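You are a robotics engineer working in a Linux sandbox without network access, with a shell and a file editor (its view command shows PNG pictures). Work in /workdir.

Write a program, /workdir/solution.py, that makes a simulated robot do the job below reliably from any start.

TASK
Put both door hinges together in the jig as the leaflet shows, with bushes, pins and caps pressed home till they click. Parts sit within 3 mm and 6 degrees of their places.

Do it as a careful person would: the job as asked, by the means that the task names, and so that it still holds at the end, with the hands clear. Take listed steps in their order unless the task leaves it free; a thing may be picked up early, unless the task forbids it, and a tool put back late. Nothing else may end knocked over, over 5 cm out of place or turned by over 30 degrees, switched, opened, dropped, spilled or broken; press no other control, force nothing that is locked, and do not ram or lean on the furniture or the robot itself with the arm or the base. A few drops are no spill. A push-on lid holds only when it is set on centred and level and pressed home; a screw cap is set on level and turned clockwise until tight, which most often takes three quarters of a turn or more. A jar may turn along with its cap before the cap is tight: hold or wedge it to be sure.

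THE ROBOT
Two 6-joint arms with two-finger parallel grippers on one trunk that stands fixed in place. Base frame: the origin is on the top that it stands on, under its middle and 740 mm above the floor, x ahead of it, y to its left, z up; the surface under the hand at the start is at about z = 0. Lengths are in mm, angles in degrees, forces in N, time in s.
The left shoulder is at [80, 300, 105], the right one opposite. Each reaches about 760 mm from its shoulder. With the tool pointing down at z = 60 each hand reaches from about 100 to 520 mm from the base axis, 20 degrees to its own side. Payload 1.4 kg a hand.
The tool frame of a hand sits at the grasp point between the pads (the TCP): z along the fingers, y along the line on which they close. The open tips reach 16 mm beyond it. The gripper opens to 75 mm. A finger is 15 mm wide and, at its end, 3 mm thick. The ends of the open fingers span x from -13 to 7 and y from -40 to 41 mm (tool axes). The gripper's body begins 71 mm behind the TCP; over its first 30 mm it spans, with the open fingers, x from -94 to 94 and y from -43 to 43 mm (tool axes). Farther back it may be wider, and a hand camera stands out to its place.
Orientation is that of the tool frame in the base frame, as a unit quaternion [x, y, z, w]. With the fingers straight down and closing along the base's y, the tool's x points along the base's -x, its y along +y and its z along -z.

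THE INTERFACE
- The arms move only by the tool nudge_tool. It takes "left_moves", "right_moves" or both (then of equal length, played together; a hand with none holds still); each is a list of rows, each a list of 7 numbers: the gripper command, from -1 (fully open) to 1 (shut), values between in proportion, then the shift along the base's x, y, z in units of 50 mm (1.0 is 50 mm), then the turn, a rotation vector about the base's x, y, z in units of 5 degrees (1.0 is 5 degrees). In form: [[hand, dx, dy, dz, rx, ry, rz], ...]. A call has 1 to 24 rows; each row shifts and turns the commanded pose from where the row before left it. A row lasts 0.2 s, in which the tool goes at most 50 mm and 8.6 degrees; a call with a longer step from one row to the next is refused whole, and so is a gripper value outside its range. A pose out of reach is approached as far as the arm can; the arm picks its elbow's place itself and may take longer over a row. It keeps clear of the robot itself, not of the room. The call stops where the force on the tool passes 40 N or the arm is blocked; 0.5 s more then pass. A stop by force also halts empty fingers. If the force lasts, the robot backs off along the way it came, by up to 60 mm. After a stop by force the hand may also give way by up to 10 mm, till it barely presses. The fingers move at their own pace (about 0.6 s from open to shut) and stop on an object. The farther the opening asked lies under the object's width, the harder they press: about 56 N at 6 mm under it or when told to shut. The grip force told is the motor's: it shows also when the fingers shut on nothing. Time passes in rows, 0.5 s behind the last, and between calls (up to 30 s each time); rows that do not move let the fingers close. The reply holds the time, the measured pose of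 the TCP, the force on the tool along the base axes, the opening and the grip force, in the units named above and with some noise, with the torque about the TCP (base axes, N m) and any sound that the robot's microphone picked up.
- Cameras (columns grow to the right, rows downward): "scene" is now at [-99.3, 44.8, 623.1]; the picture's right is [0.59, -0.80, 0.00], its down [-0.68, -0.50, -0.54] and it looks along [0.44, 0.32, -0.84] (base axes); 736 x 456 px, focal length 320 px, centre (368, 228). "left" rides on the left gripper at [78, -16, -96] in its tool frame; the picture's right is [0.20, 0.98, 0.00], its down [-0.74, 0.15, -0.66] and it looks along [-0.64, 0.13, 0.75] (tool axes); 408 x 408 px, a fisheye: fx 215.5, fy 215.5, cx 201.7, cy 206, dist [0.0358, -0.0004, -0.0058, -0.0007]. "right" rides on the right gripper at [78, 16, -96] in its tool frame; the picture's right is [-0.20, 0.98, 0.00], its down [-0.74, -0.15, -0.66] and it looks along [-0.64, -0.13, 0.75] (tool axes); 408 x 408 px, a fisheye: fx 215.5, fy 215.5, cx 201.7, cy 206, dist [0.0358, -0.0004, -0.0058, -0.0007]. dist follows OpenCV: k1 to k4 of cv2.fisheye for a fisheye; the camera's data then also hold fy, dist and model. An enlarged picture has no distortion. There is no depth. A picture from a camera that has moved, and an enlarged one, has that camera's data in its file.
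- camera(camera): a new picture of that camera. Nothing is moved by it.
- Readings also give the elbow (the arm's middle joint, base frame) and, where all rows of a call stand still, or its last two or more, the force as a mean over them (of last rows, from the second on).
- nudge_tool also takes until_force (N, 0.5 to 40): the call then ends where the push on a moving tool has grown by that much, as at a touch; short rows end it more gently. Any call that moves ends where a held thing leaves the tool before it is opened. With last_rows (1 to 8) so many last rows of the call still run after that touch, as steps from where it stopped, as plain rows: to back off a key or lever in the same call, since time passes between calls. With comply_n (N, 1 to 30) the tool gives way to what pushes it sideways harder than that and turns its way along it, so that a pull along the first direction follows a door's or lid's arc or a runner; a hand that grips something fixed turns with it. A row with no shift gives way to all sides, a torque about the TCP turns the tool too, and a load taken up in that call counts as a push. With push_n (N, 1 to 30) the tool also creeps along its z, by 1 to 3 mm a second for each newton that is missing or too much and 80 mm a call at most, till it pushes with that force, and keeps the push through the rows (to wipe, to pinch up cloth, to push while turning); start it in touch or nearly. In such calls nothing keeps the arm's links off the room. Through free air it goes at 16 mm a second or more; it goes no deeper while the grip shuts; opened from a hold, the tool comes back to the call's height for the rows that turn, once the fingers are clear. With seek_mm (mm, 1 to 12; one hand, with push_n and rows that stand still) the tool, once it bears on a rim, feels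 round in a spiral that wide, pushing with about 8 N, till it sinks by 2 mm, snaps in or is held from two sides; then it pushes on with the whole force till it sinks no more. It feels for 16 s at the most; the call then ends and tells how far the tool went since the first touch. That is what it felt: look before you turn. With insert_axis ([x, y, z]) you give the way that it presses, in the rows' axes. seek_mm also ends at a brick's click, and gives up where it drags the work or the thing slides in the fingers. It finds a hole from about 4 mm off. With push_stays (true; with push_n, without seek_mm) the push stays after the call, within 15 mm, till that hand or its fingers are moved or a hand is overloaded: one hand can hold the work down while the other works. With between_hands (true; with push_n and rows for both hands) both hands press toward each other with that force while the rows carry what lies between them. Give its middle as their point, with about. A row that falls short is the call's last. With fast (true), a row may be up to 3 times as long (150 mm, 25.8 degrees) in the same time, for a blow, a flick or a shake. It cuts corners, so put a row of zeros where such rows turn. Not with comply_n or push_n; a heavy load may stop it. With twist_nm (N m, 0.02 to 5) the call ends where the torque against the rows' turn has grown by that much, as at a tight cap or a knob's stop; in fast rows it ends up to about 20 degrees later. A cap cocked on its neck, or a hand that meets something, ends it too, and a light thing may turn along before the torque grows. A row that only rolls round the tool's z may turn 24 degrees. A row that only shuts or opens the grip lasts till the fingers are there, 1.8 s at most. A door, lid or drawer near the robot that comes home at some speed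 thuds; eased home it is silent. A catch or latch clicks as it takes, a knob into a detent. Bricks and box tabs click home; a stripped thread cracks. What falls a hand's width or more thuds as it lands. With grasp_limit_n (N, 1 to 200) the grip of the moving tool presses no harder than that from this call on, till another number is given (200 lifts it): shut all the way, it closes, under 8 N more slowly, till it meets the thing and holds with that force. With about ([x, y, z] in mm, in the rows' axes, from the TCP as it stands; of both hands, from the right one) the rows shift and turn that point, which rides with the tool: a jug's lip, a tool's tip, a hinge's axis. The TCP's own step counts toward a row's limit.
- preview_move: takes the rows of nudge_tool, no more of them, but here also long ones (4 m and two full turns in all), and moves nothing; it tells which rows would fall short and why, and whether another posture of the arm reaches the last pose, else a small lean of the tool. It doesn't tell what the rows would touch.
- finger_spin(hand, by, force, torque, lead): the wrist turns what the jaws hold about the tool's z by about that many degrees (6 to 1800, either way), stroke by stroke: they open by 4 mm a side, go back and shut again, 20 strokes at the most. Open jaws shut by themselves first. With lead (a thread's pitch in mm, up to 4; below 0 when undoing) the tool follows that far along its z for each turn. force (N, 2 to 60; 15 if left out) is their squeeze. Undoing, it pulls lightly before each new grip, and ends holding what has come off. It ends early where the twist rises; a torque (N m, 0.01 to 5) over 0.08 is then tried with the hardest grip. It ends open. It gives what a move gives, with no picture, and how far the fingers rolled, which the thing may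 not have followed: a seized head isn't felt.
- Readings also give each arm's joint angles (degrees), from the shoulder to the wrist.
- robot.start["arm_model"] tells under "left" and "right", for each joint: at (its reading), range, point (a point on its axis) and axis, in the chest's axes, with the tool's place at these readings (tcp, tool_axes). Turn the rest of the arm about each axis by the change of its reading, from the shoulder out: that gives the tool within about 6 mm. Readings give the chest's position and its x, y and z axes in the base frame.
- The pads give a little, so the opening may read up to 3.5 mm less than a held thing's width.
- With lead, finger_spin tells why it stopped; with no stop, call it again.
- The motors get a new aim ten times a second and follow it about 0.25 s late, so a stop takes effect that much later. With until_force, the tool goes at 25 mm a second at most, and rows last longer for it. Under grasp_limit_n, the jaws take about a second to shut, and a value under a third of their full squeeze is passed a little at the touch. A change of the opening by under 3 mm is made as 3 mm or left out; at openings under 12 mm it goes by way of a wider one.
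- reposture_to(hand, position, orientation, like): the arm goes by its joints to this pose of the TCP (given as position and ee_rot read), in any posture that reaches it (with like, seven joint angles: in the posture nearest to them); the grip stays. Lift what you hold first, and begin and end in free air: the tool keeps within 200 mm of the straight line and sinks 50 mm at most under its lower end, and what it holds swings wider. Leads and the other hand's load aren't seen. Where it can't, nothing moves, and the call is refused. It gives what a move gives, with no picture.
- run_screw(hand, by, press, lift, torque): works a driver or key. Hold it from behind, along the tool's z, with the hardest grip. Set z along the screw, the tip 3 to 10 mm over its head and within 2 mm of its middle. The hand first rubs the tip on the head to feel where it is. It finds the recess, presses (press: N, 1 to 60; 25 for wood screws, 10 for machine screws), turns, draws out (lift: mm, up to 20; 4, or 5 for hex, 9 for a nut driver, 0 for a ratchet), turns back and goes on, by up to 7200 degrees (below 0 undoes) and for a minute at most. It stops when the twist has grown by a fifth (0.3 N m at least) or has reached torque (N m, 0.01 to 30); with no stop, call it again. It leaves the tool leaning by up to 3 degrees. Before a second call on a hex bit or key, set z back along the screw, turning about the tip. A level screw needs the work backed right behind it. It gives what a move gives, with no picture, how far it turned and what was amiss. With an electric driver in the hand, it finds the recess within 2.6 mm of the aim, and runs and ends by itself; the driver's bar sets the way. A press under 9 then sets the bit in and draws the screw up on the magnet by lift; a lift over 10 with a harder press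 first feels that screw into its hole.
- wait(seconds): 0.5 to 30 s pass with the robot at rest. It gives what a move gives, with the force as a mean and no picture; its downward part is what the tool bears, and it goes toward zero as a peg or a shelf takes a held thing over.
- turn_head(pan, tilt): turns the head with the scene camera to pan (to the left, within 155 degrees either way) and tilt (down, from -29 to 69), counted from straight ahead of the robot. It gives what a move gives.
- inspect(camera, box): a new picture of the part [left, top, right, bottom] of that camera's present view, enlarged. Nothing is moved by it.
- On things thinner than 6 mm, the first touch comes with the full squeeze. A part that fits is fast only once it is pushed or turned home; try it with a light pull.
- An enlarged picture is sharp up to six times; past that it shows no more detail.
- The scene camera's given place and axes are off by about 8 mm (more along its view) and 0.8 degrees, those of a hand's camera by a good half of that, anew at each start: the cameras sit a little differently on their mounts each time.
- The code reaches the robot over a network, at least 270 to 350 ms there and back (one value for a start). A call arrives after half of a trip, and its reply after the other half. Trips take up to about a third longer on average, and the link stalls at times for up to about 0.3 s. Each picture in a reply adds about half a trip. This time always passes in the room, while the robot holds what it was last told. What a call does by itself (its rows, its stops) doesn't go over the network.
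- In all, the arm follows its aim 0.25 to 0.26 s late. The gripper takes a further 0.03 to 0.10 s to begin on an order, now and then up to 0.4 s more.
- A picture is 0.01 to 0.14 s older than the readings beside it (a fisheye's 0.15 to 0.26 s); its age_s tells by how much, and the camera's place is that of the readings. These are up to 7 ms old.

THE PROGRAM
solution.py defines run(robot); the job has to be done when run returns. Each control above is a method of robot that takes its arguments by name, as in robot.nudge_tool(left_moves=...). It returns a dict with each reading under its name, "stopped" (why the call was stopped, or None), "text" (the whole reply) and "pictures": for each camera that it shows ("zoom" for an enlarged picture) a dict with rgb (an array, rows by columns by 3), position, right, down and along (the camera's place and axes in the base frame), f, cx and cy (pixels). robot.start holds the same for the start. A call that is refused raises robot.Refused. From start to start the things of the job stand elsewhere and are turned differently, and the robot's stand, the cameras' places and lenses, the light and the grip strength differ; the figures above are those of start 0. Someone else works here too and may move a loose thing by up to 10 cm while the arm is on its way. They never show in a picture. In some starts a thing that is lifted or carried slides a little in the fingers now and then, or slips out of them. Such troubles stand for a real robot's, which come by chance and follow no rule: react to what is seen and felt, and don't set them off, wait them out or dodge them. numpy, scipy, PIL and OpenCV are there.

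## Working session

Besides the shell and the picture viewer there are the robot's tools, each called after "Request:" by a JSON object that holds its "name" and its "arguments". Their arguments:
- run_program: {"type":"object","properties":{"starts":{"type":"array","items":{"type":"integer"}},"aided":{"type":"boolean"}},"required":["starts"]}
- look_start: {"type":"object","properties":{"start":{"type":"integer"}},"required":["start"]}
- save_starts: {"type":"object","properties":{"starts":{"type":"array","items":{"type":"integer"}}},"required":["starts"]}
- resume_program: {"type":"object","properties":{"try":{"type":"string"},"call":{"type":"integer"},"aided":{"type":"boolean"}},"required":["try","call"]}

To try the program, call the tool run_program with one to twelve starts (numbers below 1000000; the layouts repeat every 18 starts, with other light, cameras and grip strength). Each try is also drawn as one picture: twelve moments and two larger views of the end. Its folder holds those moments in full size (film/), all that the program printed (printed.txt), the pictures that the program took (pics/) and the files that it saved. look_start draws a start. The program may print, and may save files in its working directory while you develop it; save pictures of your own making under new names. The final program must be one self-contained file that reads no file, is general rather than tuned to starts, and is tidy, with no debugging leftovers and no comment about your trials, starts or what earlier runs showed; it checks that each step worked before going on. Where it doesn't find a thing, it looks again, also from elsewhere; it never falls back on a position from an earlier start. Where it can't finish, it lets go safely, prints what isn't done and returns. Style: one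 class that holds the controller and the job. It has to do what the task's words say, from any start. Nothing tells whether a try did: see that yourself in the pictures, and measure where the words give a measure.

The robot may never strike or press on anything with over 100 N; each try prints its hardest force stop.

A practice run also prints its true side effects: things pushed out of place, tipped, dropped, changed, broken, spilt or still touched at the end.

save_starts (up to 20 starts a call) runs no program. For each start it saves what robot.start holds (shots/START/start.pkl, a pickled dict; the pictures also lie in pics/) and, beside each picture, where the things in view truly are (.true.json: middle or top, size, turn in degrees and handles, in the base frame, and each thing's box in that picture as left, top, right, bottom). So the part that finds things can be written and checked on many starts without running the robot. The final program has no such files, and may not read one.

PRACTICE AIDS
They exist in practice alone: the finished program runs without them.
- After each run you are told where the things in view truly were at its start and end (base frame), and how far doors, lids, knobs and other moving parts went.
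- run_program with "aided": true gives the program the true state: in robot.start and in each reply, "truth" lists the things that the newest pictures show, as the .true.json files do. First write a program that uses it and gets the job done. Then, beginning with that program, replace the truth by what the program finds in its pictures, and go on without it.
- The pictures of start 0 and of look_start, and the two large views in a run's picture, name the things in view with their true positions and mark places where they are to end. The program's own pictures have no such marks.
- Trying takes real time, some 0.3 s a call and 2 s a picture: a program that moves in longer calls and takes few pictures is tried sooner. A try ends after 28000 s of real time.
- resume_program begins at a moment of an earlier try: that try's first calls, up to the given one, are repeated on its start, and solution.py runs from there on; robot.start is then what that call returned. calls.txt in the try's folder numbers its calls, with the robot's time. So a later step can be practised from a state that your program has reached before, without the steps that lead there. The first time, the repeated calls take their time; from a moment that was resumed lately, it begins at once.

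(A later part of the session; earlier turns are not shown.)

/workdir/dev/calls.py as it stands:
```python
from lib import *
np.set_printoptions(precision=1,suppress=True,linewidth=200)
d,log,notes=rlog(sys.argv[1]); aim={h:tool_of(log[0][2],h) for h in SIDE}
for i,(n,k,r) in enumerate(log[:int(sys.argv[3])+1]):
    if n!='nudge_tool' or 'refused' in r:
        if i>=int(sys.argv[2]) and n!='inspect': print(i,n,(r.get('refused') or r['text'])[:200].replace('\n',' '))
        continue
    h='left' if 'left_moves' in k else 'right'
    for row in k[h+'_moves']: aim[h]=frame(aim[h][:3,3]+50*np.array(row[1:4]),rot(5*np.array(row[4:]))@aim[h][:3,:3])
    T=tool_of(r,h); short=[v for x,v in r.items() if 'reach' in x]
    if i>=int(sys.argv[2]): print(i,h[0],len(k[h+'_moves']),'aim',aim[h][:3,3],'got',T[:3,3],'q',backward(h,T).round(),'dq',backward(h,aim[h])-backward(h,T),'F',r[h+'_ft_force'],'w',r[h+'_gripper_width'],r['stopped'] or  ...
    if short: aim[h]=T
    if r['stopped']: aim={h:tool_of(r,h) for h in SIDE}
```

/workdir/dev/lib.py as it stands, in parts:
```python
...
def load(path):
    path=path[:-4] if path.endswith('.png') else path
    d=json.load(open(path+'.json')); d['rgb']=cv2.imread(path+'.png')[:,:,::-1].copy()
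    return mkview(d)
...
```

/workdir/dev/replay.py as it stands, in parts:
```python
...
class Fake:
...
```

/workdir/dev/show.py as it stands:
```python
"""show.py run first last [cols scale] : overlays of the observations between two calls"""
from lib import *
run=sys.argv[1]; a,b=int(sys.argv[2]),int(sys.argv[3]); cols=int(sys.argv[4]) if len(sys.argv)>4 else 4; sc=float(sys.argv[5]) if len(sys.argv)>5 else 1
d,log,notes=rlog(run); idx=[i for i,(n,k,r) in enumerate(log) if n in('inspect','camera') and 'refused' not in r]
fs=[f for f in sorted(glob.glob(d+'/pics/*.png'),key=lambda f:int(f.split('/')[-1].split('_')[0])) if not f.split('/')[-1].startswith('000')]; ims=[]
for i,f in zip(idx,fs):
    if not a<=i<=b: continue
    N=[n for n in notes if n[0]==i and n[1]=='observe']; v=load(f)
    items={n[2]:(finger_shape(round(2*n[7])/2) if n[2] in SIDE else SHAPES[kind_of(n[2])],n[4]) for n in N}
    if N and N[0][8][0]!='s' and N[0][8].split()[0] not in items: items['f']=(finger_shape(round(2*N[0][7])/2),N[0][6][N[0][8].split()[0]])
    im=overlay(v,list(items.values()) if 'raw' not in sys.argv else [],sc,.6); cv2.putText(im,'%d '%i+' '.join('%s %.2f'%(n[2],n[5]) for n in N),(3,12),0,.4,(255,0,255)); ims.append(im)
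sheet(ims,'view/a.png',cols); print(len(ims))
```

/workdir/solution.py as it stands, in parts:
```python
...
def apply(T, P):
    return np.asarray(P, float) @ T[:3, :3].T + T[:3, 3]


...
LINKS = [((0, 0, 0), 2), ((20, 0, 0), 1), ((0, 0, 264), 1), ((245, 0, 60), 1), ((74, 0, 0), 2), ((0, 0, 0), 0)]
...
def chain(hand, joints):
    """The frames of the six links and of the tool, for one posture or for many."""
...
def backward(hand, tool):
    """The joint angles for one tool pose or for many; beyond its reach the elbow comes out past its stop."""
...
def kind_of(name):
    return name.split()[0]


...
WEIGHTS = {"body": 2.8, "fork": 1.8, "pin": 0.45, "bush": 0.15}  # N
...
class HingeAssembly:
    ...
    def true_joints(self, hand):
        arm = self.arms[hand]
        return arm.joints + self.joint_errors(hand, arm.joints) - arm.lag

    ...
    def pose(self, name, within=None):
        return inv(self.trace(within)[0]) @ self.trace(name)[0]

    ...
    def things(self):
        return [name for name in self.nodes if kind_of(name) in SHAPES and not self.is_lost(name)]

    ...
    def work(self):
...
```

View /workdir/view/a.png

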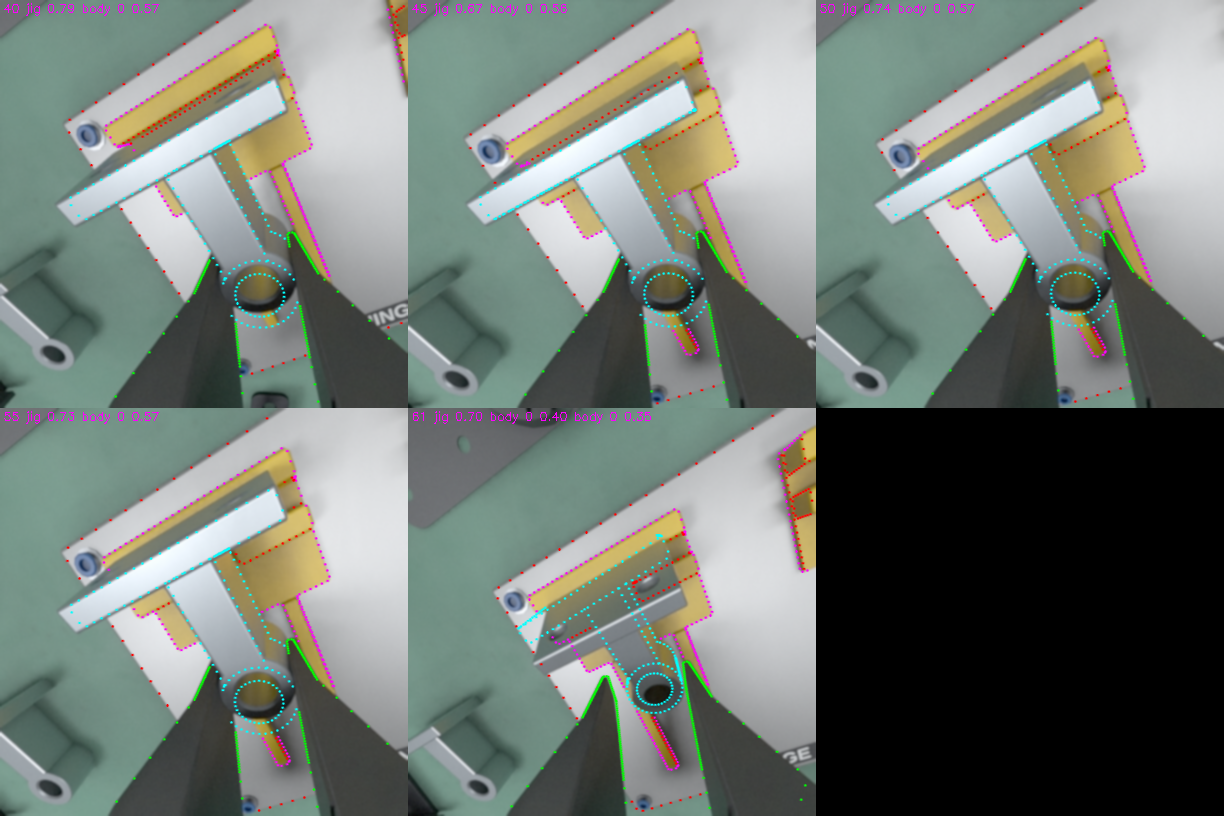

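```bash
cd /workdir; grep -n "#38[2-9]\|#39" runs/027_start29/log.txt | cut -c1-170; cd dev; python3 show.py 027_start29 383 392 3 0.8; cd ..; grep -v "see \|settle" runs/027_start21/log.txt | cut -c1-170 | awk '/DONE bush 1/{p=1} p' | head -90
```

```text
22:   #39 see body 0    found 0.65 n 291 surprise 69.3 [-0.12  0.73  3.9   1.34  0.71 -0.31]
23:   #39 see left      found 0.75 n 109 surprise 13.4 [ 1.3   0.05 -0.95 -0.19  0.09  0.39]
24:#39 !! body 0 the body 0 isn't where it was
374:   #382 see jig       found 0.86 n  48 surprise  3.5 [ 1.33  0.   -0.83  0.05 -0.2   0.05]
375:   #382 see fork 1    found 0.68 n 242 surprise  3.2 [ 0.05  0.16 -0.45  0.13  0.09  0.05]
376:   #382 see roller 1  found 0.71 n  80 surprise  4.3 [-1.16  0.57  2.04 -0.33 -0.32  0.  ]
377:#382 rests roller 1 True [-0.13 -0.2   0.01] 0.32488247394671943
378:#382 DONE roller 1 515.9
379:#382 pick cap 0 left 7.925944620972345 16 [  0.   0. -60.]
380:   #385 see cap 0     found 0.00 n  50 surprise  0.1 [ 0.1  -0.73  0.15 -0.02 -0.01  0.06]
381:#385 !! cap 0 the cap 0 isn't where it was
382:   #389 see board     found 0.51 n 279 surprise -1.0 [359.68 604.4   -2.95]
383:   #390 see board     found 0.51 n  72 surprise -1.0 [540.2  372.76   2.87]
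384:   #391 see board     found 0.68 n  78 surprise -1.0 [ 327.52 1118.64  -22.97]
385:#391 !! cap 0 no way to take the cap 0 to its seat
386:#392 !! cap 0 no way to take the cap 0 to its seat
387:#393 !! cap 0 no way to take the cap 0 to its seat
388:#394 !! cap 0 no way to take the cap 0 to its seat
5
#172 DONE bush 1 254.4
#172 pick fork 1 right 20.372048191660106 30 [-15.69  15.69  89.  ]
#179 gripped 29.8 [ 0.2   0.32  0.04  0.09 -0.01  0.1 ]
#185 off seat [  3.13 -22.84  50.03] 2.017617812827316 in hand [-29.71  -0.67  38.48 -15.89 -16.33  88.6 ]
#190 off seat [  1.82 -28.36   7.78] 0.8511740862294914 in hand [-29.61  -0.69  38.22 -15.96 -16.43  88.58]
#195 off seat [  0.02 -30.55   7.98] 0.44383253038844067 in hand [-29.54  -0.71  38.09 -15.95 -16.45  88.57]
#200 off seat [  0.35 -31.26   8.7 ] 0.31811651503233485 in hand [-29.47  -0.72  37.99 -15.94 -16.47  88.56]
#201 feed 1.2 lag -1.0 [ 0.52  0.02 -1.04] [0.6, 0.4, 2.3]
#202 feed 1.2 lag -2.4 [ 1.96  1.5  -1.16] [-1.0, -2.1, -4.5]
#203 feed 1.2 lag -1.7 [ 1.39  1.07 -1.14] [-2.6, -3.6, -4.3]
#207 rests fork 1 True [ 0.42  0.91 -0.04] 0.7007212968103048
#207 pick body 0 right 24.937612195017177 6.1 [  0.   0. 180.]
#217 gripped 6.7 [ 0.29 -0.11 -0.02 -0.04 -0.09  0.21]
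#227 pick body 0 right 9.37598337666146 6.1 [  0.   0. 180.]
#234 gripped 6.7 [ 1.05  0.59  0.04  0.23 -0.21  0.17]
#240 off seat [ 1.28  3.23 40.27] 0.6498797222355205 in hand [  0.09  48.63  47.88   1.47  -0.49 179.76]
#245 off seat [-0.7   2.37 19.19] 0.6156837996083573 in hand [  0.12  48.65  47.99   1.58  -0.43 179.7 ]
#250 off seat [-1.18  0.76 19.78] 0.3826557540297001 in hand [  0.14  48.67  48.07   1.77  -0.38 179.64]
#255 off seat [-0.53  1.25 20.15] 0.613831304415744 in hand [  0.11  48.69  48.16   1.83  -0.34 179.6 ]
#256 feed 1.2 lag 4.7 [2.17 6.78 4.71] [-1.3, 2.9, 4.2]
#257 feed 2.4 lag 4.6 [2.06 6.25 4.55] [-1.4, -3.4, -1.9]
#258 feed 3.6 lag 4.5 [2.35 6.42 4.49] [-0.5, -2.1, -0.6]
#259 feed 0 lag 4.2 [2.39 5.4  4.22] [-0.2, -2.2, -1.4]
#264 off seat [ 0.06  0.77 19.32] 0.16370000847361857 in hand [  0.1   48.7   48.25   1.83  -0.32 179.57]
#265 feed 1.2 lag 4.4 [1.42 3.27 4.37] [-0.2, 1.6, 4.0]
#266 feed 2.4 lag 4.1 [1.62 2.23 4.14] [-0.2, -2.2, -1.0]
#267 feed 3.6 lag 3.9 [2.14 2.26 3.93] [-1.6, -3.4, -0.4]
#268 feed 0 lag 4.1 [2.45 2.69 4.05] [-1.1, -3.9, -2.0]
#275 off seat [-0.97  1.95 19.58] 0.3988647330137191 in hand [  0.18  48.72  48.32   2.08  -0.3  179.52]
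#280 off seat [-1.91  1.77 20.17] 0.5204150042013642 in hand [  0.16  48.73  48.38   2.15  -0.28 179.49]
#285 off seat [ 0.26  2.56 19.98] 0.554551180441247 in hand [  0.15  48.74  48.44   2.19  -0.26 179.46]
#286 feed 1.2 lag 3.8 [1.64 4.95 3.8 ] [-0.7, 2.1, 4.7]
#287 feed 2.4 lag 3.8 [1.91 4.55 3.83] [1.3, -0.7, -3.6]
#288 feed 3.6 lag 3.6 [1.96 4.03 3.63] [-0.9, -3.9, -1.9]
#289 feed 0 lag 3.6 [2.75 4.33 3.61] [-1.3, -0.8, 1.1]
#296 off seat [ 0.54  1.18 19.75] 0.4869087232260313 in hand [  0.13  48.75  48.49   2.15  -0.24 179.44]
#301 off seat [-0.02  0.04 20.14] 0.4477162072179807 in hand [  0.1   48.76  48.54   2.1   -0.23 179.42]
#306 off seat [ 0.02  1.4  20.31] 0.3451924118861546 in hand [  0.09  48.77  48.58   2.13  -0.21 179.4 ]
#307 feed 1.2 lag 3.6 [1.94 5.64 3.57] [-0.9, 1.2, 1.0]
#308 feed 2.4 lag 3.7 [1.54 5.31 3.71] [-0.5, -3.6, -0.1]
#309 feed 3.6 lag 3.6 [2.13 4.98 3.61] [-1.0, -2.2, -1.0]
#310 feed 0 lag 4.0 [2.34 5.01 3.99] [-1.1, -3.5, -2.2]
#312 !! body 0 the body 0 doesn't go in
#317 off seat [-1.73  2.63 41.13] 0.9444289390916043 in hand [ -0.04  48.76  48.6    1.65  -0.22 179.41]
#322 off seat [-0.55  1.98 20.1 ] 0.3526678798626391 in hand [  0.09  48.77  48.61   2.06  -0.21 179.39]
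#327 off seat [ 0.17  2.07 20.43] 0.41225422509559784 in hand [  0.09  48.78  48.62   2.14  -0.19 179.38]
#332 off seat [-0.73  1.59 20.36] 0.35694719453790175 in hand [  0.05  48.78  48.64   2.07  -0.19 179.37]
#333 feed 1.2 lag 3.6 [1.8  5.13 3.62] [0.0, 3.0, 4.7]
#334 feed 2.4 lag 3.6 [1.76 4.59 3.58] [-1.7, -1.7, -0.9]
#335 feed 3.6 lag 3.6 [2.25 4.69 3.58] [-0.2, -2.9, -0.4]
#336 feed 0 lag 3.2 [1.76 3.21 3.23] [-0.1, -2.2, -0.5]
#343 off seat [-0.39  0.7  20.38] 0.47787012821684516 in hand [  0.08  48.78  48.67   2.11  -0.18 179.36]
#344 feed 1.2 lag 3.5 [1.57 3.33 3.52] [-0.9, 0.5, 1.7]
#345 feed 2.4 lag 3.7 [1.44 3.7  3.7 ] [-1.3, -0.7, 0.6]
#346 feed 3.6 lag 3.3 [1.66 3.56 3.32] [-0.3, -3.0, -1.8]
#347 feed 0 lag 3.2 [2.01 3.99 3.2 ] [-0.7, -1.8, -0.8]
#354 off seat [ 1.66  2.53 20.02] 0.35513205667358333 in hand [  0.09  48.79  48.67   2.14  -0.16 179.35]
#359 off seat [ 0.67  2.21 19.96] 0.3469005915235887 in hand [  0.1   48.8   48.69   2.18  -0.15 179.34]
#364 off seat [ 1.14  1.85 20.08] 0.3741178378075713 in hand [  0.06  48.8   48.71   2.14  -0.14 179.33]
#365 feed 1.2 lag 3.6 [1.48 5.47 3.58] [-1.8, 0.2, 3.3]
#366 feed 2.4 lag 3.3 [2.04 5.23 3.33] [0.0, -3.2, -1.4]
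#367 feed 3.6 lag 3.4 [2.12 5.15 3.41] [-1.6, -1.7, -0.5]
#368 feed 0 lag 3.4 [2.37 5.39 3.38] [-0.1, -3.6, -0.9]
#375 off seat [-0.02  1.92 19.52] 0.4376453545546976 in hand [  0.08  48.81  48.7    2.13  -0.13 179.33]
#380 off seat [-0.01  2.82 19.34] 0.40110028637022477 in hand [  0.09  48.81  48.72   2.1   -0.12 179.32]
#385 off seat [ 0.12  2.59 20.45] 0.5097776593275933 in hand [  0.1   48.81  48.72   2.15  -0.12 179.32]
#386 feed 1.2 lag 3.5 [2.64 5.98 3.48] [-0.6, -0.2, 1.6]
#387 feed 2.4 lag 3.3 [2.22 5.71 3.33] [-0.2, -2.9, -1.8]
#388 feed 3.6 lag 3.3 [2.31 6.17 3.27] [-0.1, -2.7, -0.2]
#389 feed 0 lag 3.1 [3.12 5.05 3.05] [0.1, -1.7, -0.7]
#391 !! body 0 the body 0 doesn't go in
#396 off seat [-1.09  3.15 41.79] 0.9799577670957218 in hand [  0.05  48.82  48.74   1.93  -0.1  179.32]
#401 off seat [-1.14  1.85 19.69] 0.32278659160405554 in hand [  0.1   48.82  48.73   2.08  -0.1  179.32]
#406 off seat [-0.67  2.43 19.88] 0.414914544640944 in hand [  0.11  48.82  48.74   2.14  -0.1  179.31]
#411 off seat [-0.8   2.17 19.78] 0.47016683834943246 in hand [  0.11  48.82  48.74   2.13  -0.1  179.3 ]
#412 feed 1.2 lag 3.4 [1.93 5.99 3.41] [-0.7, 2.7, 3.3]
#413 feed 2.4 lag 3.4 [2.29 5.57 3.36] [-1.1, -3.2, -2.3]
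#414 feed 3.6 lag 3.2 [2.4  5.61 3.16] [-0.6, -3.2, -1.6]
#415 feed 0 lag 3.0 [2.9  5.2  2.96] [-1.7, -3.9, -2.1]
#422 off seat [-0.69  4.47 20.02] 0.6005349898290431 in hand [  0.09  48.82  48.75   2.07  -0.1  179.3 ]
#427 off seat [-0.4   4.47 20.  ] 0.5655706448520822 in hand [  0.11  48.82  48.76   2.13  -0.1  179.29]
#432 off seat [-0.11  4.09 20.11] 0.4939751001302817 in hand [  0.11  48.82  48.77   2.11  -0.11 179.28]
#433 feed 1.2 lag 3.0 [1.93 4.78 3.04] [-0.2, 3.4, 4.2]
#434 feed 2.4 lag 3.0 [2.09 4.39 3.04] [-0.3, -2.4, -1.3]
#435 feed 3.6 lag 3.0 [2.83 4.55 3.02] [-0.5, -3.2, -1.7]
#436 feed 0 lag 3.4 [2.64 4.5  3.34] [-1.6, -2.6, -1.0]
#443 off seat [-1.24  2.48 19.74] 0.668845069943532 in hand [  0.12  48.82  48.76   2.13  -0.1  179.28]
#448 off seat [-1.35  2.4  19.99] 0.5178627807408634 in hand [  0.12  48.83  48.76   2.09  -0.1  179.28]
#453 off seat [-0.5   2.27 19.84] 0.4358620453289774 in hand [  0.13  48.83  48.76   2.1   -0.1  179.27]
#454 feed 1.2 lag 3.4 [2.3  6.04 3.4 ] [-0.6, 1.9, 3.8]
```

View /workdir/view/a.png

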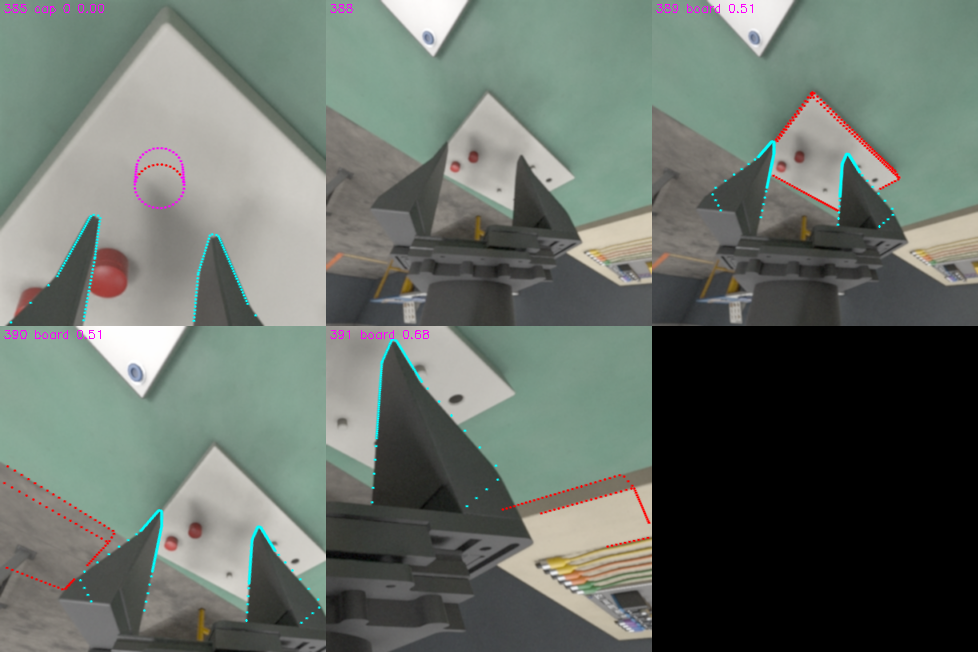

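```bash
cd /workdir; cat src/15_arm.py; sed -n 64,76p src/42_move.py; cd dev; python3 calls.py 027_start21 236 260 | cut -c1-200
```

```text
# ------------------------------------------------------------------- the arm
SIDE = {"left": 1, "right": -1}
OTHER = {"left": "right", "right": "left"}
DOWN4 = np.diag([-1.0, 1.0, -1.0, 1.0])
DOWN = np.diag([-1.0, 1.0, -1.0])
FLANGE = frame((166.3, 0, -44), [[0, 0, 1], [0, 1, 0], [-1, 0, 0]])
LINKS = [((0, 0, 0), 2), ((20, 0, 0), 1), ((0, 0, 264), 1), ((245, 0, 60), 1), ((74, 0, 0), 2), ((0, 0, 0), 0)]
MOUNT = {"left": screw(np.array([78.1, -16.2, -95.5, -34.34, -27.95, 74.72])),
         "right": screw(np.array([78.1, 16.1, -96.2, -29.50, -36.25, 96.81]))}
FRICTION = np.array([0.20, 0.45, 0.48, 0.40, 0.44, 0.40])  # degrees by which a moving joint trails its aim
PLAY = np.array([0.16, 0.04, 0.02, 0.05, 0.08, 0.03])  # degrees by which a link trails its motor
SLACK = np.array([0.10, 0.08, 0.10, 0.20, 0.25, 0.15])  # joint errors that change from posture to posture
STIFFNESS = np.array([80, 80, 80, 40, 10, 10])  # of the joints, in N m per radian
JOINT_WEIGHT = np.array([1, 1, 1, 0.7, 0.5, 0.3])  # how much a degree of each joint moves the arm
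POLE = ((0, 0, 0), (-166, 0, 600), 19)  # a rod: its two ends and its radius
MAST = [POLE, ((0, 0, -20), (0, 0, 13), 60), ((41, 0, 0), (-174, 0, 600), 20)]


def foot(hand):
    return np.array([60.0, 300.0 * SIDE[hand], 105.0])


def chain(hand, joints):
    """The frames of the six links and of the tool, for one posture or for many."""
    angles = np.radians(joints)
    T, frames = frame(foot(hand)), []
    for k, (offset, axis) in enumerate(LINKS):
        step = np.tile(frame(offset), angles.shape[:-1] + (1, 1))
        i, j = (axis + 1) % 3, (axis + 2) % 3
        step[..., i, i] = step[..., j, j] = np.cos(angles[..., k])
        step[..., j, i] = np.sin(angles[..., k])
        step[..., i, j] = -step[..., j, i]
        T = T @ step
        frames.append(T)
    return frames + [T @ FLANGE]


def forward(hand, joints):
    return chain(hand, joints)[-1]


def backward(hand, tool):
    """The joint angles for one tool pose or for many; beyond its reach the elbow comes out past its stop."""
    wrist = tool @ inv(FLANGE)
    x, y, z = np.moveaxis(wrist[..., :3, 3] - foot(hand), -1, 0)
    turn = np.arctan2(y, x)
    c, s = np.cos(turn)[..., None], np.sin(turn)[..., None]
    out, across = c * wrist[..., 0, :] + s * wrist[..., 1, :], c * wrist[..., 1, :] - s * wrist[..., 0, :]
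    pitch = np.arctan2(-wrist[..., 2, 0], out[..., 0])
    r, z = np.hypot(x, y) - 20 - 74 * np.cos(pitch), z + 74 * np.sin(pitch)
    cosine = (264 ** 2 + r * r + z * z - 245 ** 2 - 60 ** 2) / (2 * 264 * np.hypot(r, z))
    upper = np.arctan2(r, z) - np.arccos(np.clip(cosine, -1, 1))
    lower = np.arctan2(60, 245) - np.arctan2(z - 264 * np.cos(upper), r - 264 * np.sin(upper))
    return np.degrees(np.stack([turn, upper, np.where(cosine < 0.995, lower - upper, -3), pitch - lower,
                                np.arcsin(np.clip(across[..., 0], -1, 1)), np.arctan2(-across[..., 2], across[..., 1])], -1))


def joint_room(hand, joints):
    """How many degrees the joints have left before the nearest stop."""
    low = [-173 if hand == "left" else -148, -88, -88, -88, -88, -118]
    high = [148 if hand == "left" else 173, 118, 85, 88, 88, 118]
    return np.minimum(joints - low, high - joints).min(-1)


def joint_axes(frames):
    """What one degree of each joint does to the tool, as displacements in the base frame."""
    return np.array([carry(T)[:, 3 + axis] for T, (_, axis) in zip(frames, LINKS)]).T


def wrist_sag(hand, joints):
    """How far the hand's weight bends the wrist joints, in degrees."""
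    frames = chain(hand, joints)
    weight = apply(frames[5], (45, 0, -10))
    return np.array([give * np.cross(weight - T[:3, 3], -Z) @ T[:3, axis]
                     for give, T, (_, axis) in zip((0, 0, 0, 0.008, 0.011, 0), frames, LINKS)])


def yielding(hand, joints, force):
    """By how many degrees the joints' aims must lead for the fingertips to exert the force."""
    frames = chain(hand, joints)
    tip = apply(frames[-1], (0, 0, 12))
    return np.degrees([np.cross(tip - T[:3, 3], force) @ T[:3, axis] / 1000 for T, (_, axis) in zip(frames, LINKS)] / STIFFNESS)


def pointing(yaw=0.0, pitch=0.0):
    """Tool axes: fingers down, turned by yaw, their tips swung away from the camera by pitch."""
    return rot(Z * yaw) @ rot(-Y * pitch) @ DOWN


def outward(hand, turn, reach, height, pitch):
    """A tool pose in the arm's own plane."""
    return frame(foot(hand) * [1, 1, 0] + rot(Z * turn) @ (reach, 0, height), pointing(turn, pitch))


def arm_balls(hand, opening):
    """Balls that cover an arm, as rows of link, x, y, z, radius."""
    w = opening / 2
    finger = [(0, 1, 12, 7), (6, 7, -29, 5), (-15, 4, -3, 6), (-37, 7, -18, 7), (-56, 9, -42, 10), (1, 13, -65, 15),
              (-40, 13, -68, 16), (-79, 15, -73, 21)]
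    return np.array([(6, x, s * (y + w), z, r) for x, y, z, r in finger for s in (-1, 1)]
                    + [(6, x, s * 33, -86, 15) for x in (-7, -40, -70) for s in (-1, 1)]
                    + [(6, -44, 0, -125, 32), (6, 86, -19.5 * SIDE[hand], -112, 15), (6, 40, -10 * SIDE[hand], -118, 6),
                       (4, 0, 0, 40, 38), (3, 0, 0, 0, 38), (3, 54, 0, 0, 34)]
                    + [(2, x, 0, 60, 30) for x in (50, 100, 150, 200)] + [(2, 0, 0, 0, 44), (2, 10, 0, 45, 40)]
                    + [(1, 0, 0, z, 34) for z in (0, 55, 110, 165, 215)] + [(0, 0, 0, z, 40) for z in (-90, -45)], float)


def place_balls(frames, balls):
    T = np.stack(frames, -3)[..., balls[:, 0].astype(int), :, :]
    return (T[..., :3, :3] @ balls[:, 1:4, None])[..., 0] + T[..., :3, 3]


def rod_distance(P, a, b):
    """The distances of points from the line between a and b."""
    d = np.subtract(b, a)
    t = np.clip(((P - a) * d).sum(-1) / (d * d).sum(-1), 0, 1)
    return norm(P - a - t[..., None] * d)


def foot_gap(P):
    """How far points lie outside the blocks that the arms stand on."""
    out = np.stack([np.abs(P[..., 0] - 60) - 36, np.abs(np.abs(P[..., 1]) - 300) - 100, P[..., 2] - 53], -1)
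    return norm(out.clip(0)) + out.max(-1).clip(None, 0)


def own_room(hand, joints, opening):
    """How many mm the arm keeps from its own shoulder and upper arm, from both arms' feet and from the head's mast."""
    frames, balls = chain(hand, joints), arm_balls(hand, opening)
    P, radius = place_balls(frames, balls), balls[:, 4]
    room = np.min([(rod_distance(P, a, b) - r - radius).min(-1) for a, b, r in MAST], axis=0)
    low = balls[:, 0] == 6
    room = np.minimum(room, (foot_gap(P[..., low, :]) - radius[low]).min(-1) - 5)
    for link, a, b, r in ((0, (0, 0, -105), (0, 0, -35), 39), (0, (25, -10, 5), (25, 10, 5), 41.5),
                          (1, (-17, 0, 0), (-17, 0, 264), 55.5)):
        a, b = (frames[link][..., None, :3, :] @ np.r_[end, 1] for end in (a, b))
        room = np.minimum(room, (rod_distance(P[..., low, :], a, b) - r - radius[low]).min(-1))
    return room
        With push, a force, the tool may touch something and is to exert that force at the end."""
        arm, last, aims = self.arms[hand], self.true_joints(hand), []
        errors, lag = self.joint_errors(hand, postures[-1]), arm.lag
        weight = sum(WEIGHTS.get(kind_of(name), 0) for name in self.riders(hand))
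        for k, posture in enumerate(postures):
            way = np.clip((posture - last) / 0.08, -1, 1)
            lag = np.clip(lag + 2 * PLAY * way, -PLAY, PLAY)
            force = Z * weight + (0 if push is None else np.multiply(push, (k + 1) / len(postures)))
            aims.append(forward(hand, posture - errors + lag + arm.bias + FRICTION * way + yielding(hand, posture, force)))
            last = posture
        self.send(hand, aims, check)
        if push is None:
            miss = (last - errors + lag - arm.joints) * (np.abs(way) > 0.7)
236 r 4 aim [ 253.  -188.1  133.4] got [ 252.6 -185.8  119.7] q [ 42. -13.  28.  74.  -0. -92.] dq [ 0.4 -1.2 -2.   2.1 -1.2  0.4] F [-1.0, 0.8, -6.9] w 6.7   
238 preview_move every row is in reach
239 r 24 aim [ 158.4 -106.1  113.4] got [ 160.9 -102.   108.8] q [ 73.  -9.  26.  71.   0. -61.] dq [ 0.5 -0.3 -0.7  1.9 -0.3 -0.1] F [0.3, 0.9, -4.6] w 6.7   
241 r 5 aim [ 158.2 -102.8   92.2] got [ 160.7 -100.3   88.2] q [ 73.  -8.  31.  65.   1. -61.] dq [ 0.5 -0.3 -0.7  1.5 -0.2  0.8] F [0.6, -0.4, -3.9] w 6.7   
242 r 1 aim [ 156.5 -105.6   96. ] got [ 159.2 -100.8   88.6] q [ 73.  -9.  31.  65.   1. -61.] dq [ 0.3 -0.9 -0.9  2.3 -0.1  0.8] F [2.7, 2.0, -4.9] w 6.7   
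243 r 1 aim [ 158.6 -107.    95.6] got [ 159.4 -101.2   88.3] q [ 73.  -9.  31.  65.   1. -61.] dq [-0.1 -0.7 -1.   2.4 -0.3  0.7] F [-0.6, -1.2, -6.8] w 6.7   
244 r 1 aim [ 159.8 -108.1   96.4] got [ 159.9 -101.9   88.4] q [ 73.  -9.  31.  66.   1. -61.] dq [-0.  -1.2 -0.7  2.3 -0.6  0. ] F [-0.2, 2.4, -4.4] w 6.7   
246 r 1 aim [ 158.8 -106.    98.1] got [ 159.4 -102.2   88.7] q [ 73.  -9.  31.  66.   1. -61.] dq [-0.1 -1.1 -1.2  2.3 -0.1  0.4] F [-0.6, -0.3, -6.3] w 6.7   
247 r 1 aim [ 158.7 -103.6   98.5] got [ 158.9 -101.8   88.6] q [ 73.  -9.  31.  66.   1. -61.] dq [ 0.1 -0.7 -1.6  2.2 -0.3  0.6] F [-0.2, -1.2, -6.7] w 6.7   
248 r 1 aim [ 160.9 -106.3   98.1] got [ 160.1 -102.8   89.4] q [ 73.  -9.  30.  66.   1. -61.] dq [ 0.1 -0.8 -1.2  2.  -0.8  0.7] F [0.4, -1.2, -7.6] w 6.7   
249 r 1 aim [ 158.1 -106.5   94.8] got [ 158.8 -102.3   88.9] q [ 73.  -9.  31.  66.   1. -61.] dq [-0.  -0.4 -1.   2.1 -0.2  0.1] F [0.1, -0.3, -5.7] w 6.7   
251 r 1 aim [ 159.4 -105.6   98.7] got [ 159.4 -103.    89.7] q [ 72.  -9.  31.  66.   1. -61.] dq [ 0.1 -1.1 -1.1  1.9 -0.4  0.2] F [-0.7, 0.6, -6.3] w 6.7   
252 r 1 aim [ 158.5 -105.7   95.9] got [ 158.9 -102.4   89.7] q [ 73.  -9.  31.  66.   1. -61.] dq [ 0.5 -0.2 -1.1  2.  -1.   0.4] F [1.4, -0.4, -4.5] w 6.7   
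253 r 1 aim [ 158.8 -104.3   96.7] got [ 158.6 -102.4   89.8] q [ 73.  -9.  31.  66.   1. -61.] dq [ 0.4 -0.1 -1.3  1.9 -0.9  0.6] F [1.3, -1.0, -6.0] w 6.7   
254 r 1 aim [ 157.8 -106.1   95.8] got [ 158.4 -102.3   89.7] q [ 73.  -9.  31.  66.   1. -61.] dq [ 0.3 -0.5 -0.9  1.9 -0.6  0.3] F [0.9, 0.3, -4.8] w 6.7   
256 r 4 aim [ 158.8 -104.8   83.3] got [160.7 -97.6  87. ] q [ 73.  -9.  31.  64.   1. -61.] dq [ 0.1  0.   0.9  0.6 -0.3  0.8] F [-1.3, 2.9, 4.2] w 6.7   
257 r 11 aim [ 158.6 -100.3   87.5] got [160.2 -97.9  87.1] q [ 73.  -9.  31.  64.   1. -60.] dq [ 0.5  0.4 -0.3  1.  -0.4  0.7] F [-1.4, -3.4, -1.9] w 6.7   
258 r 11 aim [158.9 -99.4  87.5] got [160.9 -97.7  87. ] q [ 73.  -9.  31.  64.   1. -61.] dq [ 0.4  0.1 -0.2  0.7 -0.1  0.7] F [-0.5, -2.1, -0.6] w 6.7   
259 r 11 aim [158.9 -99.4  87.4] got [160.9 -98.9  86.8] q [ 73.  -9.  32.  64.   0. -60.] dq [ 0.3  0.7 -0.7  1.   0.1  0.5] F [-0.2, -2.2, -1.4] w 6.7   
260 r 1 aim [162.1 -98.2  94.5] got [161.6 -99.   87.2] q [ 73.  -9.  32.  64.   0. -60.] dq [ 0.3 -0.5 -1.2  1.1 -0.5  0.3] F [1.4, 1.4, -4.4] w 6.7   
```

```bash
cd /workdir; cat src/30_vision.py
```

```text
# -------------------------------------------------------------------- vision
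FAR, CELL = 1e5, 5.0
GRID = np.stack(np.meshgrid(np.arange(-450, 800, CELL), np.arange(-950, 950, CELL), 0, indexing="ij"), -1)[:, :, 0]
GLOBE = unit(np.random.default_rng(0).normal(size=(80, 3)))


def ramp(v, low, high):
    return np.clip((v - low) / (high - low), 0, 1)


def likeness(rgb, look):
    """How much each pixel looks like the material, from 0 to 1."""
    r, g, b = np.moveaxis(np.asarray(rgb, np.float32), -1, 0)
    top = np.maximum(np.maximum(r, g), b) + 6
    if look in ("yellow", "brass"):
        low = 0.25 if look == "yellow" else 0.12
        return ramp((np.minimum(r, 1.25 * g) - b) / top, low, 2 * low) * ramp((r - g) / top, -0.25, -0.1)
    if look == "blue":
        return ramp((b - r) / top, 0.2, 0.4) * ramp((b - g) / top, 0.05, 0.15)
    if look == "red":
        return ramp((r - np.maximum(g, b)) / top, 0.2, 0.4)
    if look == "bench":
        return ramp((g - r) / top, 0.1, 0.22) * ramp((g - b) / top, -0.02, 0.04)
    if look == "paper":
        return ramp(r, 70, 100) * ramp((r - g) / top, -0.15, -0.05)
    if look == "dark":
        return (1 - ramp(top, 130, 190)) * (1 - ramp(top - np.minimum(np.minimum(r, g), b), 24, 40))
    return np.ones_like(r)


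COLOURED = ("yellow", "brass", "blue", "red", "paper")


def white_balance(rgb):
    """Gains that give the green bench the same tint in every camera."""
    r, g, b = np.float32(rgb).reshape(-1, 3).T
    bench = (g > 1.1 * r) & (g > 0.97 * b) & (g > 40)
    if bench.mean() < 0.02:
        return np.ones(3, np.float32)
    return np.float32([0.68 / np.median(r[bench] / g[bench]), 1, 0.87 / np.median(b[bench] / g[bench])])


def view_of(rgb, f, centre, depth):
    """A picture ready for measuring. depth tells how far away the robot is where it shows."""
    return SimpleNamespace(rgb=rgb, tone=16 * np.sqrt(rgb), f=f, centre=centre, depth=depth, maps={})


def shrunk(view, scale):
    rgb, depth = (cv2.resize(image, None, fx=scale, fy=scale, interpolation=way)
                  for image, way in ((view.rgb, cv2.INTER_AREA), (view.depth, cv2.INTER_NEAREST)))
    return view_of(cv2.GaussianBlur(rgb, (0, 0), 0.5), view.f * scale, (view.centre + 0.5) * scale - 0.5, depth)


def project(view, P):
    return view.centre + view.f * P[..., :2] / np.maximum(P[..., 2:], 1.0)


def outline(view, model, pose, others=()):
    """The model's edge points that the camera sees, with the picture's normals there.

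    pose is the model's frame in the camera's; others are (model, pose) pairs that may hide it."""
    eye = inv(pose)[:3, 3]
    ray = unit(eye - model.P)
    a, b = (ray * model.A).sum(1), (ray * model.B).sum(1)
    border = (a * b < 0) & ~model.inner
    uv = project(view, apply(pose, model.P))
    keep = (border | (model.sharp & (np.maximum(a, b) > 0.08))) & (apply(pose, model.P)[:, 2] > 20)
    keep &= (uv > 3).all(1) & (uv < np.array(view.rgb.shape[1::-1]) - 4).all(1)
    i = np.flatnonzero(keep)
    i = i[view.depth[uv[i, 1].astype(int), uv[i, 0].astype(int)] > apply(pose, model.P[i])[:, 2]]
    i = i[~crossed(model.solids, model.P[i], eye - model.P[i], -0.15)]
    for other, at in others:
        to_other = inv(at) @ pose
        P = apply(to_other, model.P[i])
        i = i[~crossed(other.solids, P, inv(at)[:3, 3] - P, 0.8)]
    P, T, A, B, ray, border = model.P[i], model.T[i], model.A[i], model.B[i], ray[i], border[i]
    out = unit(np.cross(T, ray))
    out *= np.where((out * (A + B)).sum(1) < 0, -1, 1)[:, None]
    bulge = np.where(border[:, None], out, unit(A + B))
    P = P + model.radius[i, None] * (bulge - (A + B) / (1 + (A * B).sum(1))[:, None])
    uv = project(view, apply(pose, P))
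    along = unit(project(view, apply(pose, P + 0.1 * T)) - uv)
    normal = along[:, ::-1] * [1, -1]
    normal *= np.sign(((project(view, apply(pose, P + 0.1 * out)) - uv) * normal).sum(1) + 1e-12)[:, None]
    look = model.look[i]
    alone = np.zeros(len(i), bool)
    for name in set(look) & set(COLOURED):
        k = np.flatnonzero((look == name) & ~model.hole[i])
        Q = model.P[i[k]] + 0.6 * out[k]
        alone[k] = ~crossed([s for s in model.solids if s.look == name], Q + 60 * ray[k], -260 * ray[k], 0)
    weight = np.where(alone, 1.0, np.where(border, 0.8, np.where(model.inner[i], 0.35, 0.55)))
    return SimpleNamespace(P=P, uv=uv, normal=normal, look=look, alone=alone, hole=model.hole[i], weight=weight)


def edge_peaks(view, line, reach, count=3):
    """For each outline point, the strongest steps of colour along its normal: offsets in pixels and strengths."""
    steps = np.arange(-reach - 3, reach + 3.1, 0.5)
    at = line.uv[:, None] + steps[:, None] * line.normal[:, None]
    tone = 0
    for k in (-1.5, 0, 1.5):
        q = (at + k * line.normal[:, None, ::-1] * [1, -1]).astype(np.float32)
        tone = tone + cv2.remap(view.tone, q[..., 0], q[..., 1], cv2.INTER_LINEAR, borderMode=cv2.BORDER_REPLICATE) / 3
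    slope = norm(tone[:, 2:] - tone[:, :-2])
    left, mid, right = slope[:, 3:-5], slope[:, 4:-4], slope[:, 5:-3]
    strength = np.where((mid >= left) & (mid > right), mid.clip(1.0) - 1.0, 0)
    strength = strength / (strength + 8)
    for name in set(line.look):
        k = (line.look == name) & ~line.hole
        like = likeness((tone[k] / 16) ** 2, name)
        inside, outside = like[:, :-10], like[:, 10:]
        if name in COLOURED:
            inside = inside * np.where(line.alone[k, None], (inside - outside).clip(0) ** 0.5, outside)
        strength[k] *= 0.03 + 0.97 * inside
    offset = steps[5:-5] + 0.25 * (left - right) / np.minimum(left - 2 * mid + right, -1e-6) * (strength > 0)
    best = np.argsort(-strength, axis=1)[:, :count]
    return np.take_along_axis(offset, best, 1), np.take_along_axis(strength, best, 1)


def refine(view, model, pose, prior, sigma, others=(), reaches=(8, 4, 2)):
    """Pull the model onto the picture's edges. sigma says how far it may lie from the prior, in its own axes.

    Returns the pose, the share of the outline found, and the information that the picture gave."""
    inverse = np.diag(1 / np.asarray(sigma, float) ** 2) if np.ndim(sigma) == 1 else np.linalg.inv(sigma)
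    found, support, information = 0.0, 0.0, np.zeros((6, 6))
    for reach in reaches:
        line = outline(view, model, pose, others)
        if len(line.P) < 8:
            return SimpleNamespace(pose=pose, found=0.0, support=0.0, information=np.zeros((6, 6)), count=0)
        offset, strength = edge_peaks(view, line, reach)
        trust = line.weight * min(1.0, 60 / len(line.P)) ** 0.5
        for spread in np.linspace(0.7, 0.3, 4) * reach:
            C = apply(pose, line.P)
            miss = offset - ((project(view, C) - line.uv) * line.normal).sum(1)[:, None]
            vote = strength * np.exp(-0.5 * (miss / spread) ** 2)
            error = (vote * miss).sum(1) / (vote.sum(1) + 1e-9)
            w = trust * vote.max(1) / max(0.35, 0.3 * spread) ** 2
            g = np.c_[line.normal, -(line.normal * C[:, :2]).sum(1) / C[:, 2]] * (view.f / C[:, 2:]) @ pose[:3, :3]
            J = np.c_[g, np.radians(np.cross(line.P, g))]
            information = (J.T * w) @ J
            pull = inverse @ twist(inv(prior) @ pose)
            pose = pose @ screw(np.linalg.solve(information + inverse, J.T @ (w * error) - pull))
        hit = (np.minimum(strength / 0.3, 1) * np.exp(-0.5 * (miss / 0.8) ** 2)).max(1)
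        found = (hit @ line.weight) / line.weight.sum()
        support = (hit * strength.max(1) ** 0.5) @ line.weight
    return SimpleNamespace(pose=pose, found=found, support=support, information=information, count=len(line.P))


def edge_maps(view, look):
    """Half-size maps of edge strength for eight directions."""
    if look not in view.maps:
        image = 120 * likeness(view.rgb, look)[..., None] if look in COLOURED else view.tone
        image = cv2.resize(image, None, fx=0.5, fy=0.5, interpolation=cv2.INTER_AREA)
        gx, gy = (np.atleast_3d(cv2.Sobel(image, -1, *d)) / 8 for d in ((1, 0), (0, 1)))
        size = [norm(gx * np.cos(a) + gy * np.sin(a)) for a in np.arange(8) * np.pi / 8]
        maps = [(size[k] - size[k - 4]) / (size[k] + 5) for k in range(8)]
        view.maps[look] = [cv2.GaussianBlur(np.maximum(m, 0.4 * m).astype(np.float32), (0, 0), 1.3) for m in maps]
    return view.maps[look]


def slide(view, model, pose, reach, others=()):
    """Shift the model across the picture, by up to reach mm, to where its outline fits best."""
    line = outline(view, model, pose, others)
    if len(line.P) < 8:
        return 0.0, pose
    depth = apply(pose, line.P)[:, 2].mean()
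    n = int(np.clip(reach * view.f / depth / 2, 2, 110))
    use = np.flatnonzero(line.alone | ((line.weight > 0.4) & ~np.isin(line.look, COLOURED)))
    use = use[::len(use) // 200 + 1]
    looks = np.where(line.alone, line.look, "any")[use]
    maps = {look: [np.pad(m, n + 2) for m in edge_maps(view, look)] for look in set(looks)}
    turn = np.round(np.arctan2(line.normal[:, 1], line.normal[:, 0]) * 8 / np.pi).astype(int) % 8
    total = np.zeros((2 * n + 1, 2 * n + 1), np.float32)
    for (u, v), k, look in zip(np.round(line.uv[use] / 2 - 0.25).astype(int) + 2, turn[use], looks):
        total += maps[look][k][v:v + 2 * n + 1, u:u + 2 * n + 1]
    grid = np.arange(-n, n + 1) / n
    total *= 1 - 0.15 * (grid[:, None] ** 2 + grid ** 2)
    v, u = np.unravel_index(total.argmax(), total.shape)
    return total[v, u] / (len(use) + 20), shifted(pose, np.array([u - n, v - n, 0]) * 2 * depth / view.f)


def locate(view, model, prior, spread, others):
    """Find the model near the prior: slide it from a number of guesses, then refine the best of them."""
    ray = inv(prior)[:3, 3] - model.middle
    across = np.eye(3) - np.outer(unit(ray), unit(ray))
    reach = 2.5 * np.sqrt(0.8 + np.diag(across @ spread[:3, :3] @ across).max())
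    pixels = reach * view.f / norm(ray)
    rng = np.random.default_rng(0)
    guesses = []
    for k in range(int(np.clip(pixels / 5, 1, 10))):
        pose = prior @ screw((k > 0) * rng.multivariate_normal(np.zeros(6), spread))
        was, now = apply(prior, model.middle), apply(pose, model.middle)
        guesses.append(slide(view, model, shifted(pose, was * now[2] / was[2] - now), reach, others))
    guesses.sort(key=lambda guess: -guess[0])
    fits = [refine(view, model, pose, prior, spread, others) for pose in [prior] + [g[1] for g in guesses[:1 + 2 * (pixels > 20)]]]
    inverse = np.linalg.inv(spread)

    def merit(fit):
        d = twist(inv(prior) @ fit.pose)
        return fit.support * np.exp(-0.006 * d @ inverse @ d)

    best = max(fits, key=merit)
    return refine(view, model, best.pose, prior, spread, others, reaches=(3, 2))


def search(view, camera, model, poses, reach, others=(), lean=1.0):
    """The best fit of the model among level poses, each of which may be off by the reach. Poses are in the base frame."""
    eye, distance = camera[:3, 3], norm(apply(poses[0], model.middle) - camera[:3, 3])
    small = shrunk(view, min(1.0, 130 * distance / model.size / view.f))
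    guesses = []
    for pose in poses:
        score, moved = slide(small, model, inv(camera) @ pose, reach, others)
        was, ray = apply(pose, model.middle), apply(camera @ moved, model.middle) - eye
        guesses.append((score, shifted(pose, eye + ray * (was[2] - eye[2]) / ray[2] - was)))
    guesses.sort(key=lambda guess: -guess[0])
    fits = []
    for _, pose in guesses[:5 + len(poses) // 30]:
        A = carry(inv(pose) @ frame(apply(pose, model.middle)))
        spread = A @ np.diag(np.array([reach, reach, 0.015 * distance, lean, lean, 10]) ** 2) @ A.T
        prior = inv(camera) @ pose
        fit = refine(small, model, prior, prior, spread, others, (6, 4, 2))
        fits.append(refine(view, model, fit.pose, prior, spread, others, (5, 3, 2)))
    return max(fits, key=lambda fit: fit.support * fit.found)
```

```bash
cd /workdir/dev; cat > a_load.py <<'EOF'
from replay import *
import sys
rows=[]
COM={'body':(0,29,18),'fork':(0,-31,27),'pin':(0,0,32),'bush':(0,0,17)}
for run in sys.argv[2:]:
    r=Fake(run,10**6); ns={'__name__':'old'}; exec(compile(open(r.d+'/solution.py').read(),'old','exec'),ns)
    class D(ns['Dev']):
        def follow(s,hand,postures,push=None,check=False):
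            arm=s.arms[hand]; q0=arm.joints.copy()
            super().follow(hand,postures,push,check)
            if push is None:
                fr=chain(hand,s.true_joints(hand)); tq=np.zeros(6)
                for n in s.things():
                    p=n
                    while p in s.nodes: p=s.nodes[p].parent
                    if p==hand and kind_of(n) in COM:
                        c=apply(s.pose(n),COM[kind_of(n)]); tq+=[np.cross(c-T[:3,3],Z*WEIGHTS[kind_of(n)])@T[:3,a]/1000 for T,(_,a) in zip(fr,LINKS)]
                last=postures[-2] if len(postures)>1 else None
                way=np.sign(arm.joints-q0)*(np.abs(arm.joints-q0)>.3) if last is None else np.clip((postures[-1]-last)/.3,-1,1)*(np.abs(arm.joints-q0)>.3)
                rows.append((run,hand,len(s.robot.log),arm.joints.copy(),backward(hand,arm.aim)-arm.joints,tq,way,arm.steady))
    d=D(r)
    with contextlib.redirect_stdout(io.StringIO()):
        try: d.work()
        except (Stop,ns['Abort'],RuntimeError): pass
pickle.dump(rows,open(sys.argv[1],'wb'))
EOF
(python3 a_load.py /tmp/l1.pkl 027_start21 027_start31 023_start2 023_start4 &  python3 a_load.py /tmp/l2.pkl 027_start27 027_start29 023_start7; wait)
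cat > t.py <<'EOF'
from lib import *
np.set_printoptions(precision=2,suppress=True,linewidth=200)
R=pickle.load(open('/tmp/l1.pkl','rb'))+pickle.load(open('/tmp/l2.pkl','rb'))
R=[r for r in R if r[7]>100]
for j in range(6):
    S=[r for r in R if abs(r[6][j])>.9]
    A=np.array([[1,r[6][j],r[5][j],r[6][j]*abs(r[5][j])] for r in S]); b=np.array([r[4][j] for r in S])
    w=np.ones(len(b))
    for _ in range(10):
        x=np.linalg.lstsq(A*w[:,None],b*w,rcond=None)[0]; e=b-A@x; w=1/np.sqrt(1+(e/.3)**2)
    print(j,len(S),x,'K',np.degrees(1)/x[2],'rms',np.median(abs(e))*1.48,'tq range',A[:,2].min(),A[:,2].max())
j=3
for r in R:
    if abs(r[5][j])>.08 and abs(r[6][j])>.9: print(r[0],r[2],'%.2f %.2f'%(r[5][j],r[4][j]),r[6][j])
EOF
python3 t.py | head -70
```

```text
Traceback (most recent call last):
  File "/workdir/dev/a_load.py", line 23, in <module>
    try: d.work()
         ~~~~~~^^
  File "old", line 1740, in work
  File "old", line 1703, in fit
  File "old", line 1476, in pick
  File "old", line 1174, in go
  File "/workdir/dev/a_load.py", line 10, in follow
    super().follow(hand,postures,push,check)
    ~~~~~~~~~~~~~~^^^^^^^^^^^^^^^^^^^^^^^^^^
  File "old", line 1133, in follow
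  File "old", line 1094, in send
  File "old", line 1066, in ask
  File "/workdir/dev/replay.py", line 17, in call
    n,kk,r=s.rec[i]; assert n==name,(i,n,name); s.log.append(0)
                            ^^^^^^^
AssertionError: (192, 'nudge_tool', 'preview_move')
Traceback (most recent call last):
  File "/workdir/dev/a_load.py", line 23, in <module>
    try: d.work()
         ~~~~~~^^
  File "old", line 1638, in work
  File "old", line 1619, in fit
  File "old", line 1482, in deliver
  File "old", line 1527, in install
  File "old", line 1504, in feed
  File "/workdir/dev/a_load.py", line 10, in follow
    super().follow(hand,postures,push,check)
    ~~~~~~~~~~~~~~^^^^^^^^^^^^^^^^^^^^^^^^^^
  File "old", line 1113, in follow
  File "old", line 1076, in send
  File "old", line 1046, in ask
  File "/workdir/dev/replay.py", line 17, in call
    n,kk,r=s.rec[i]; assert n==name,(i,n,name); s.log.append(0)
                            ^^^^^^^
AssertionError: (295, 'inspect', 'nudge_tool')
Traceback (most recent call last):
  File "/workdir/dev/t.py", line 3, in <module>
    R=pickle.load(open('/tmp/l1.pkl','rb'))+pickle.load(open('/tmp/l2.pkl','rb'))
                  ~~~~^^^^^^^^^^^^^^^^^^^^
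FileNotFoundError: [Errno 2] No such file or directory: '/tmp/l1.pkl'
```

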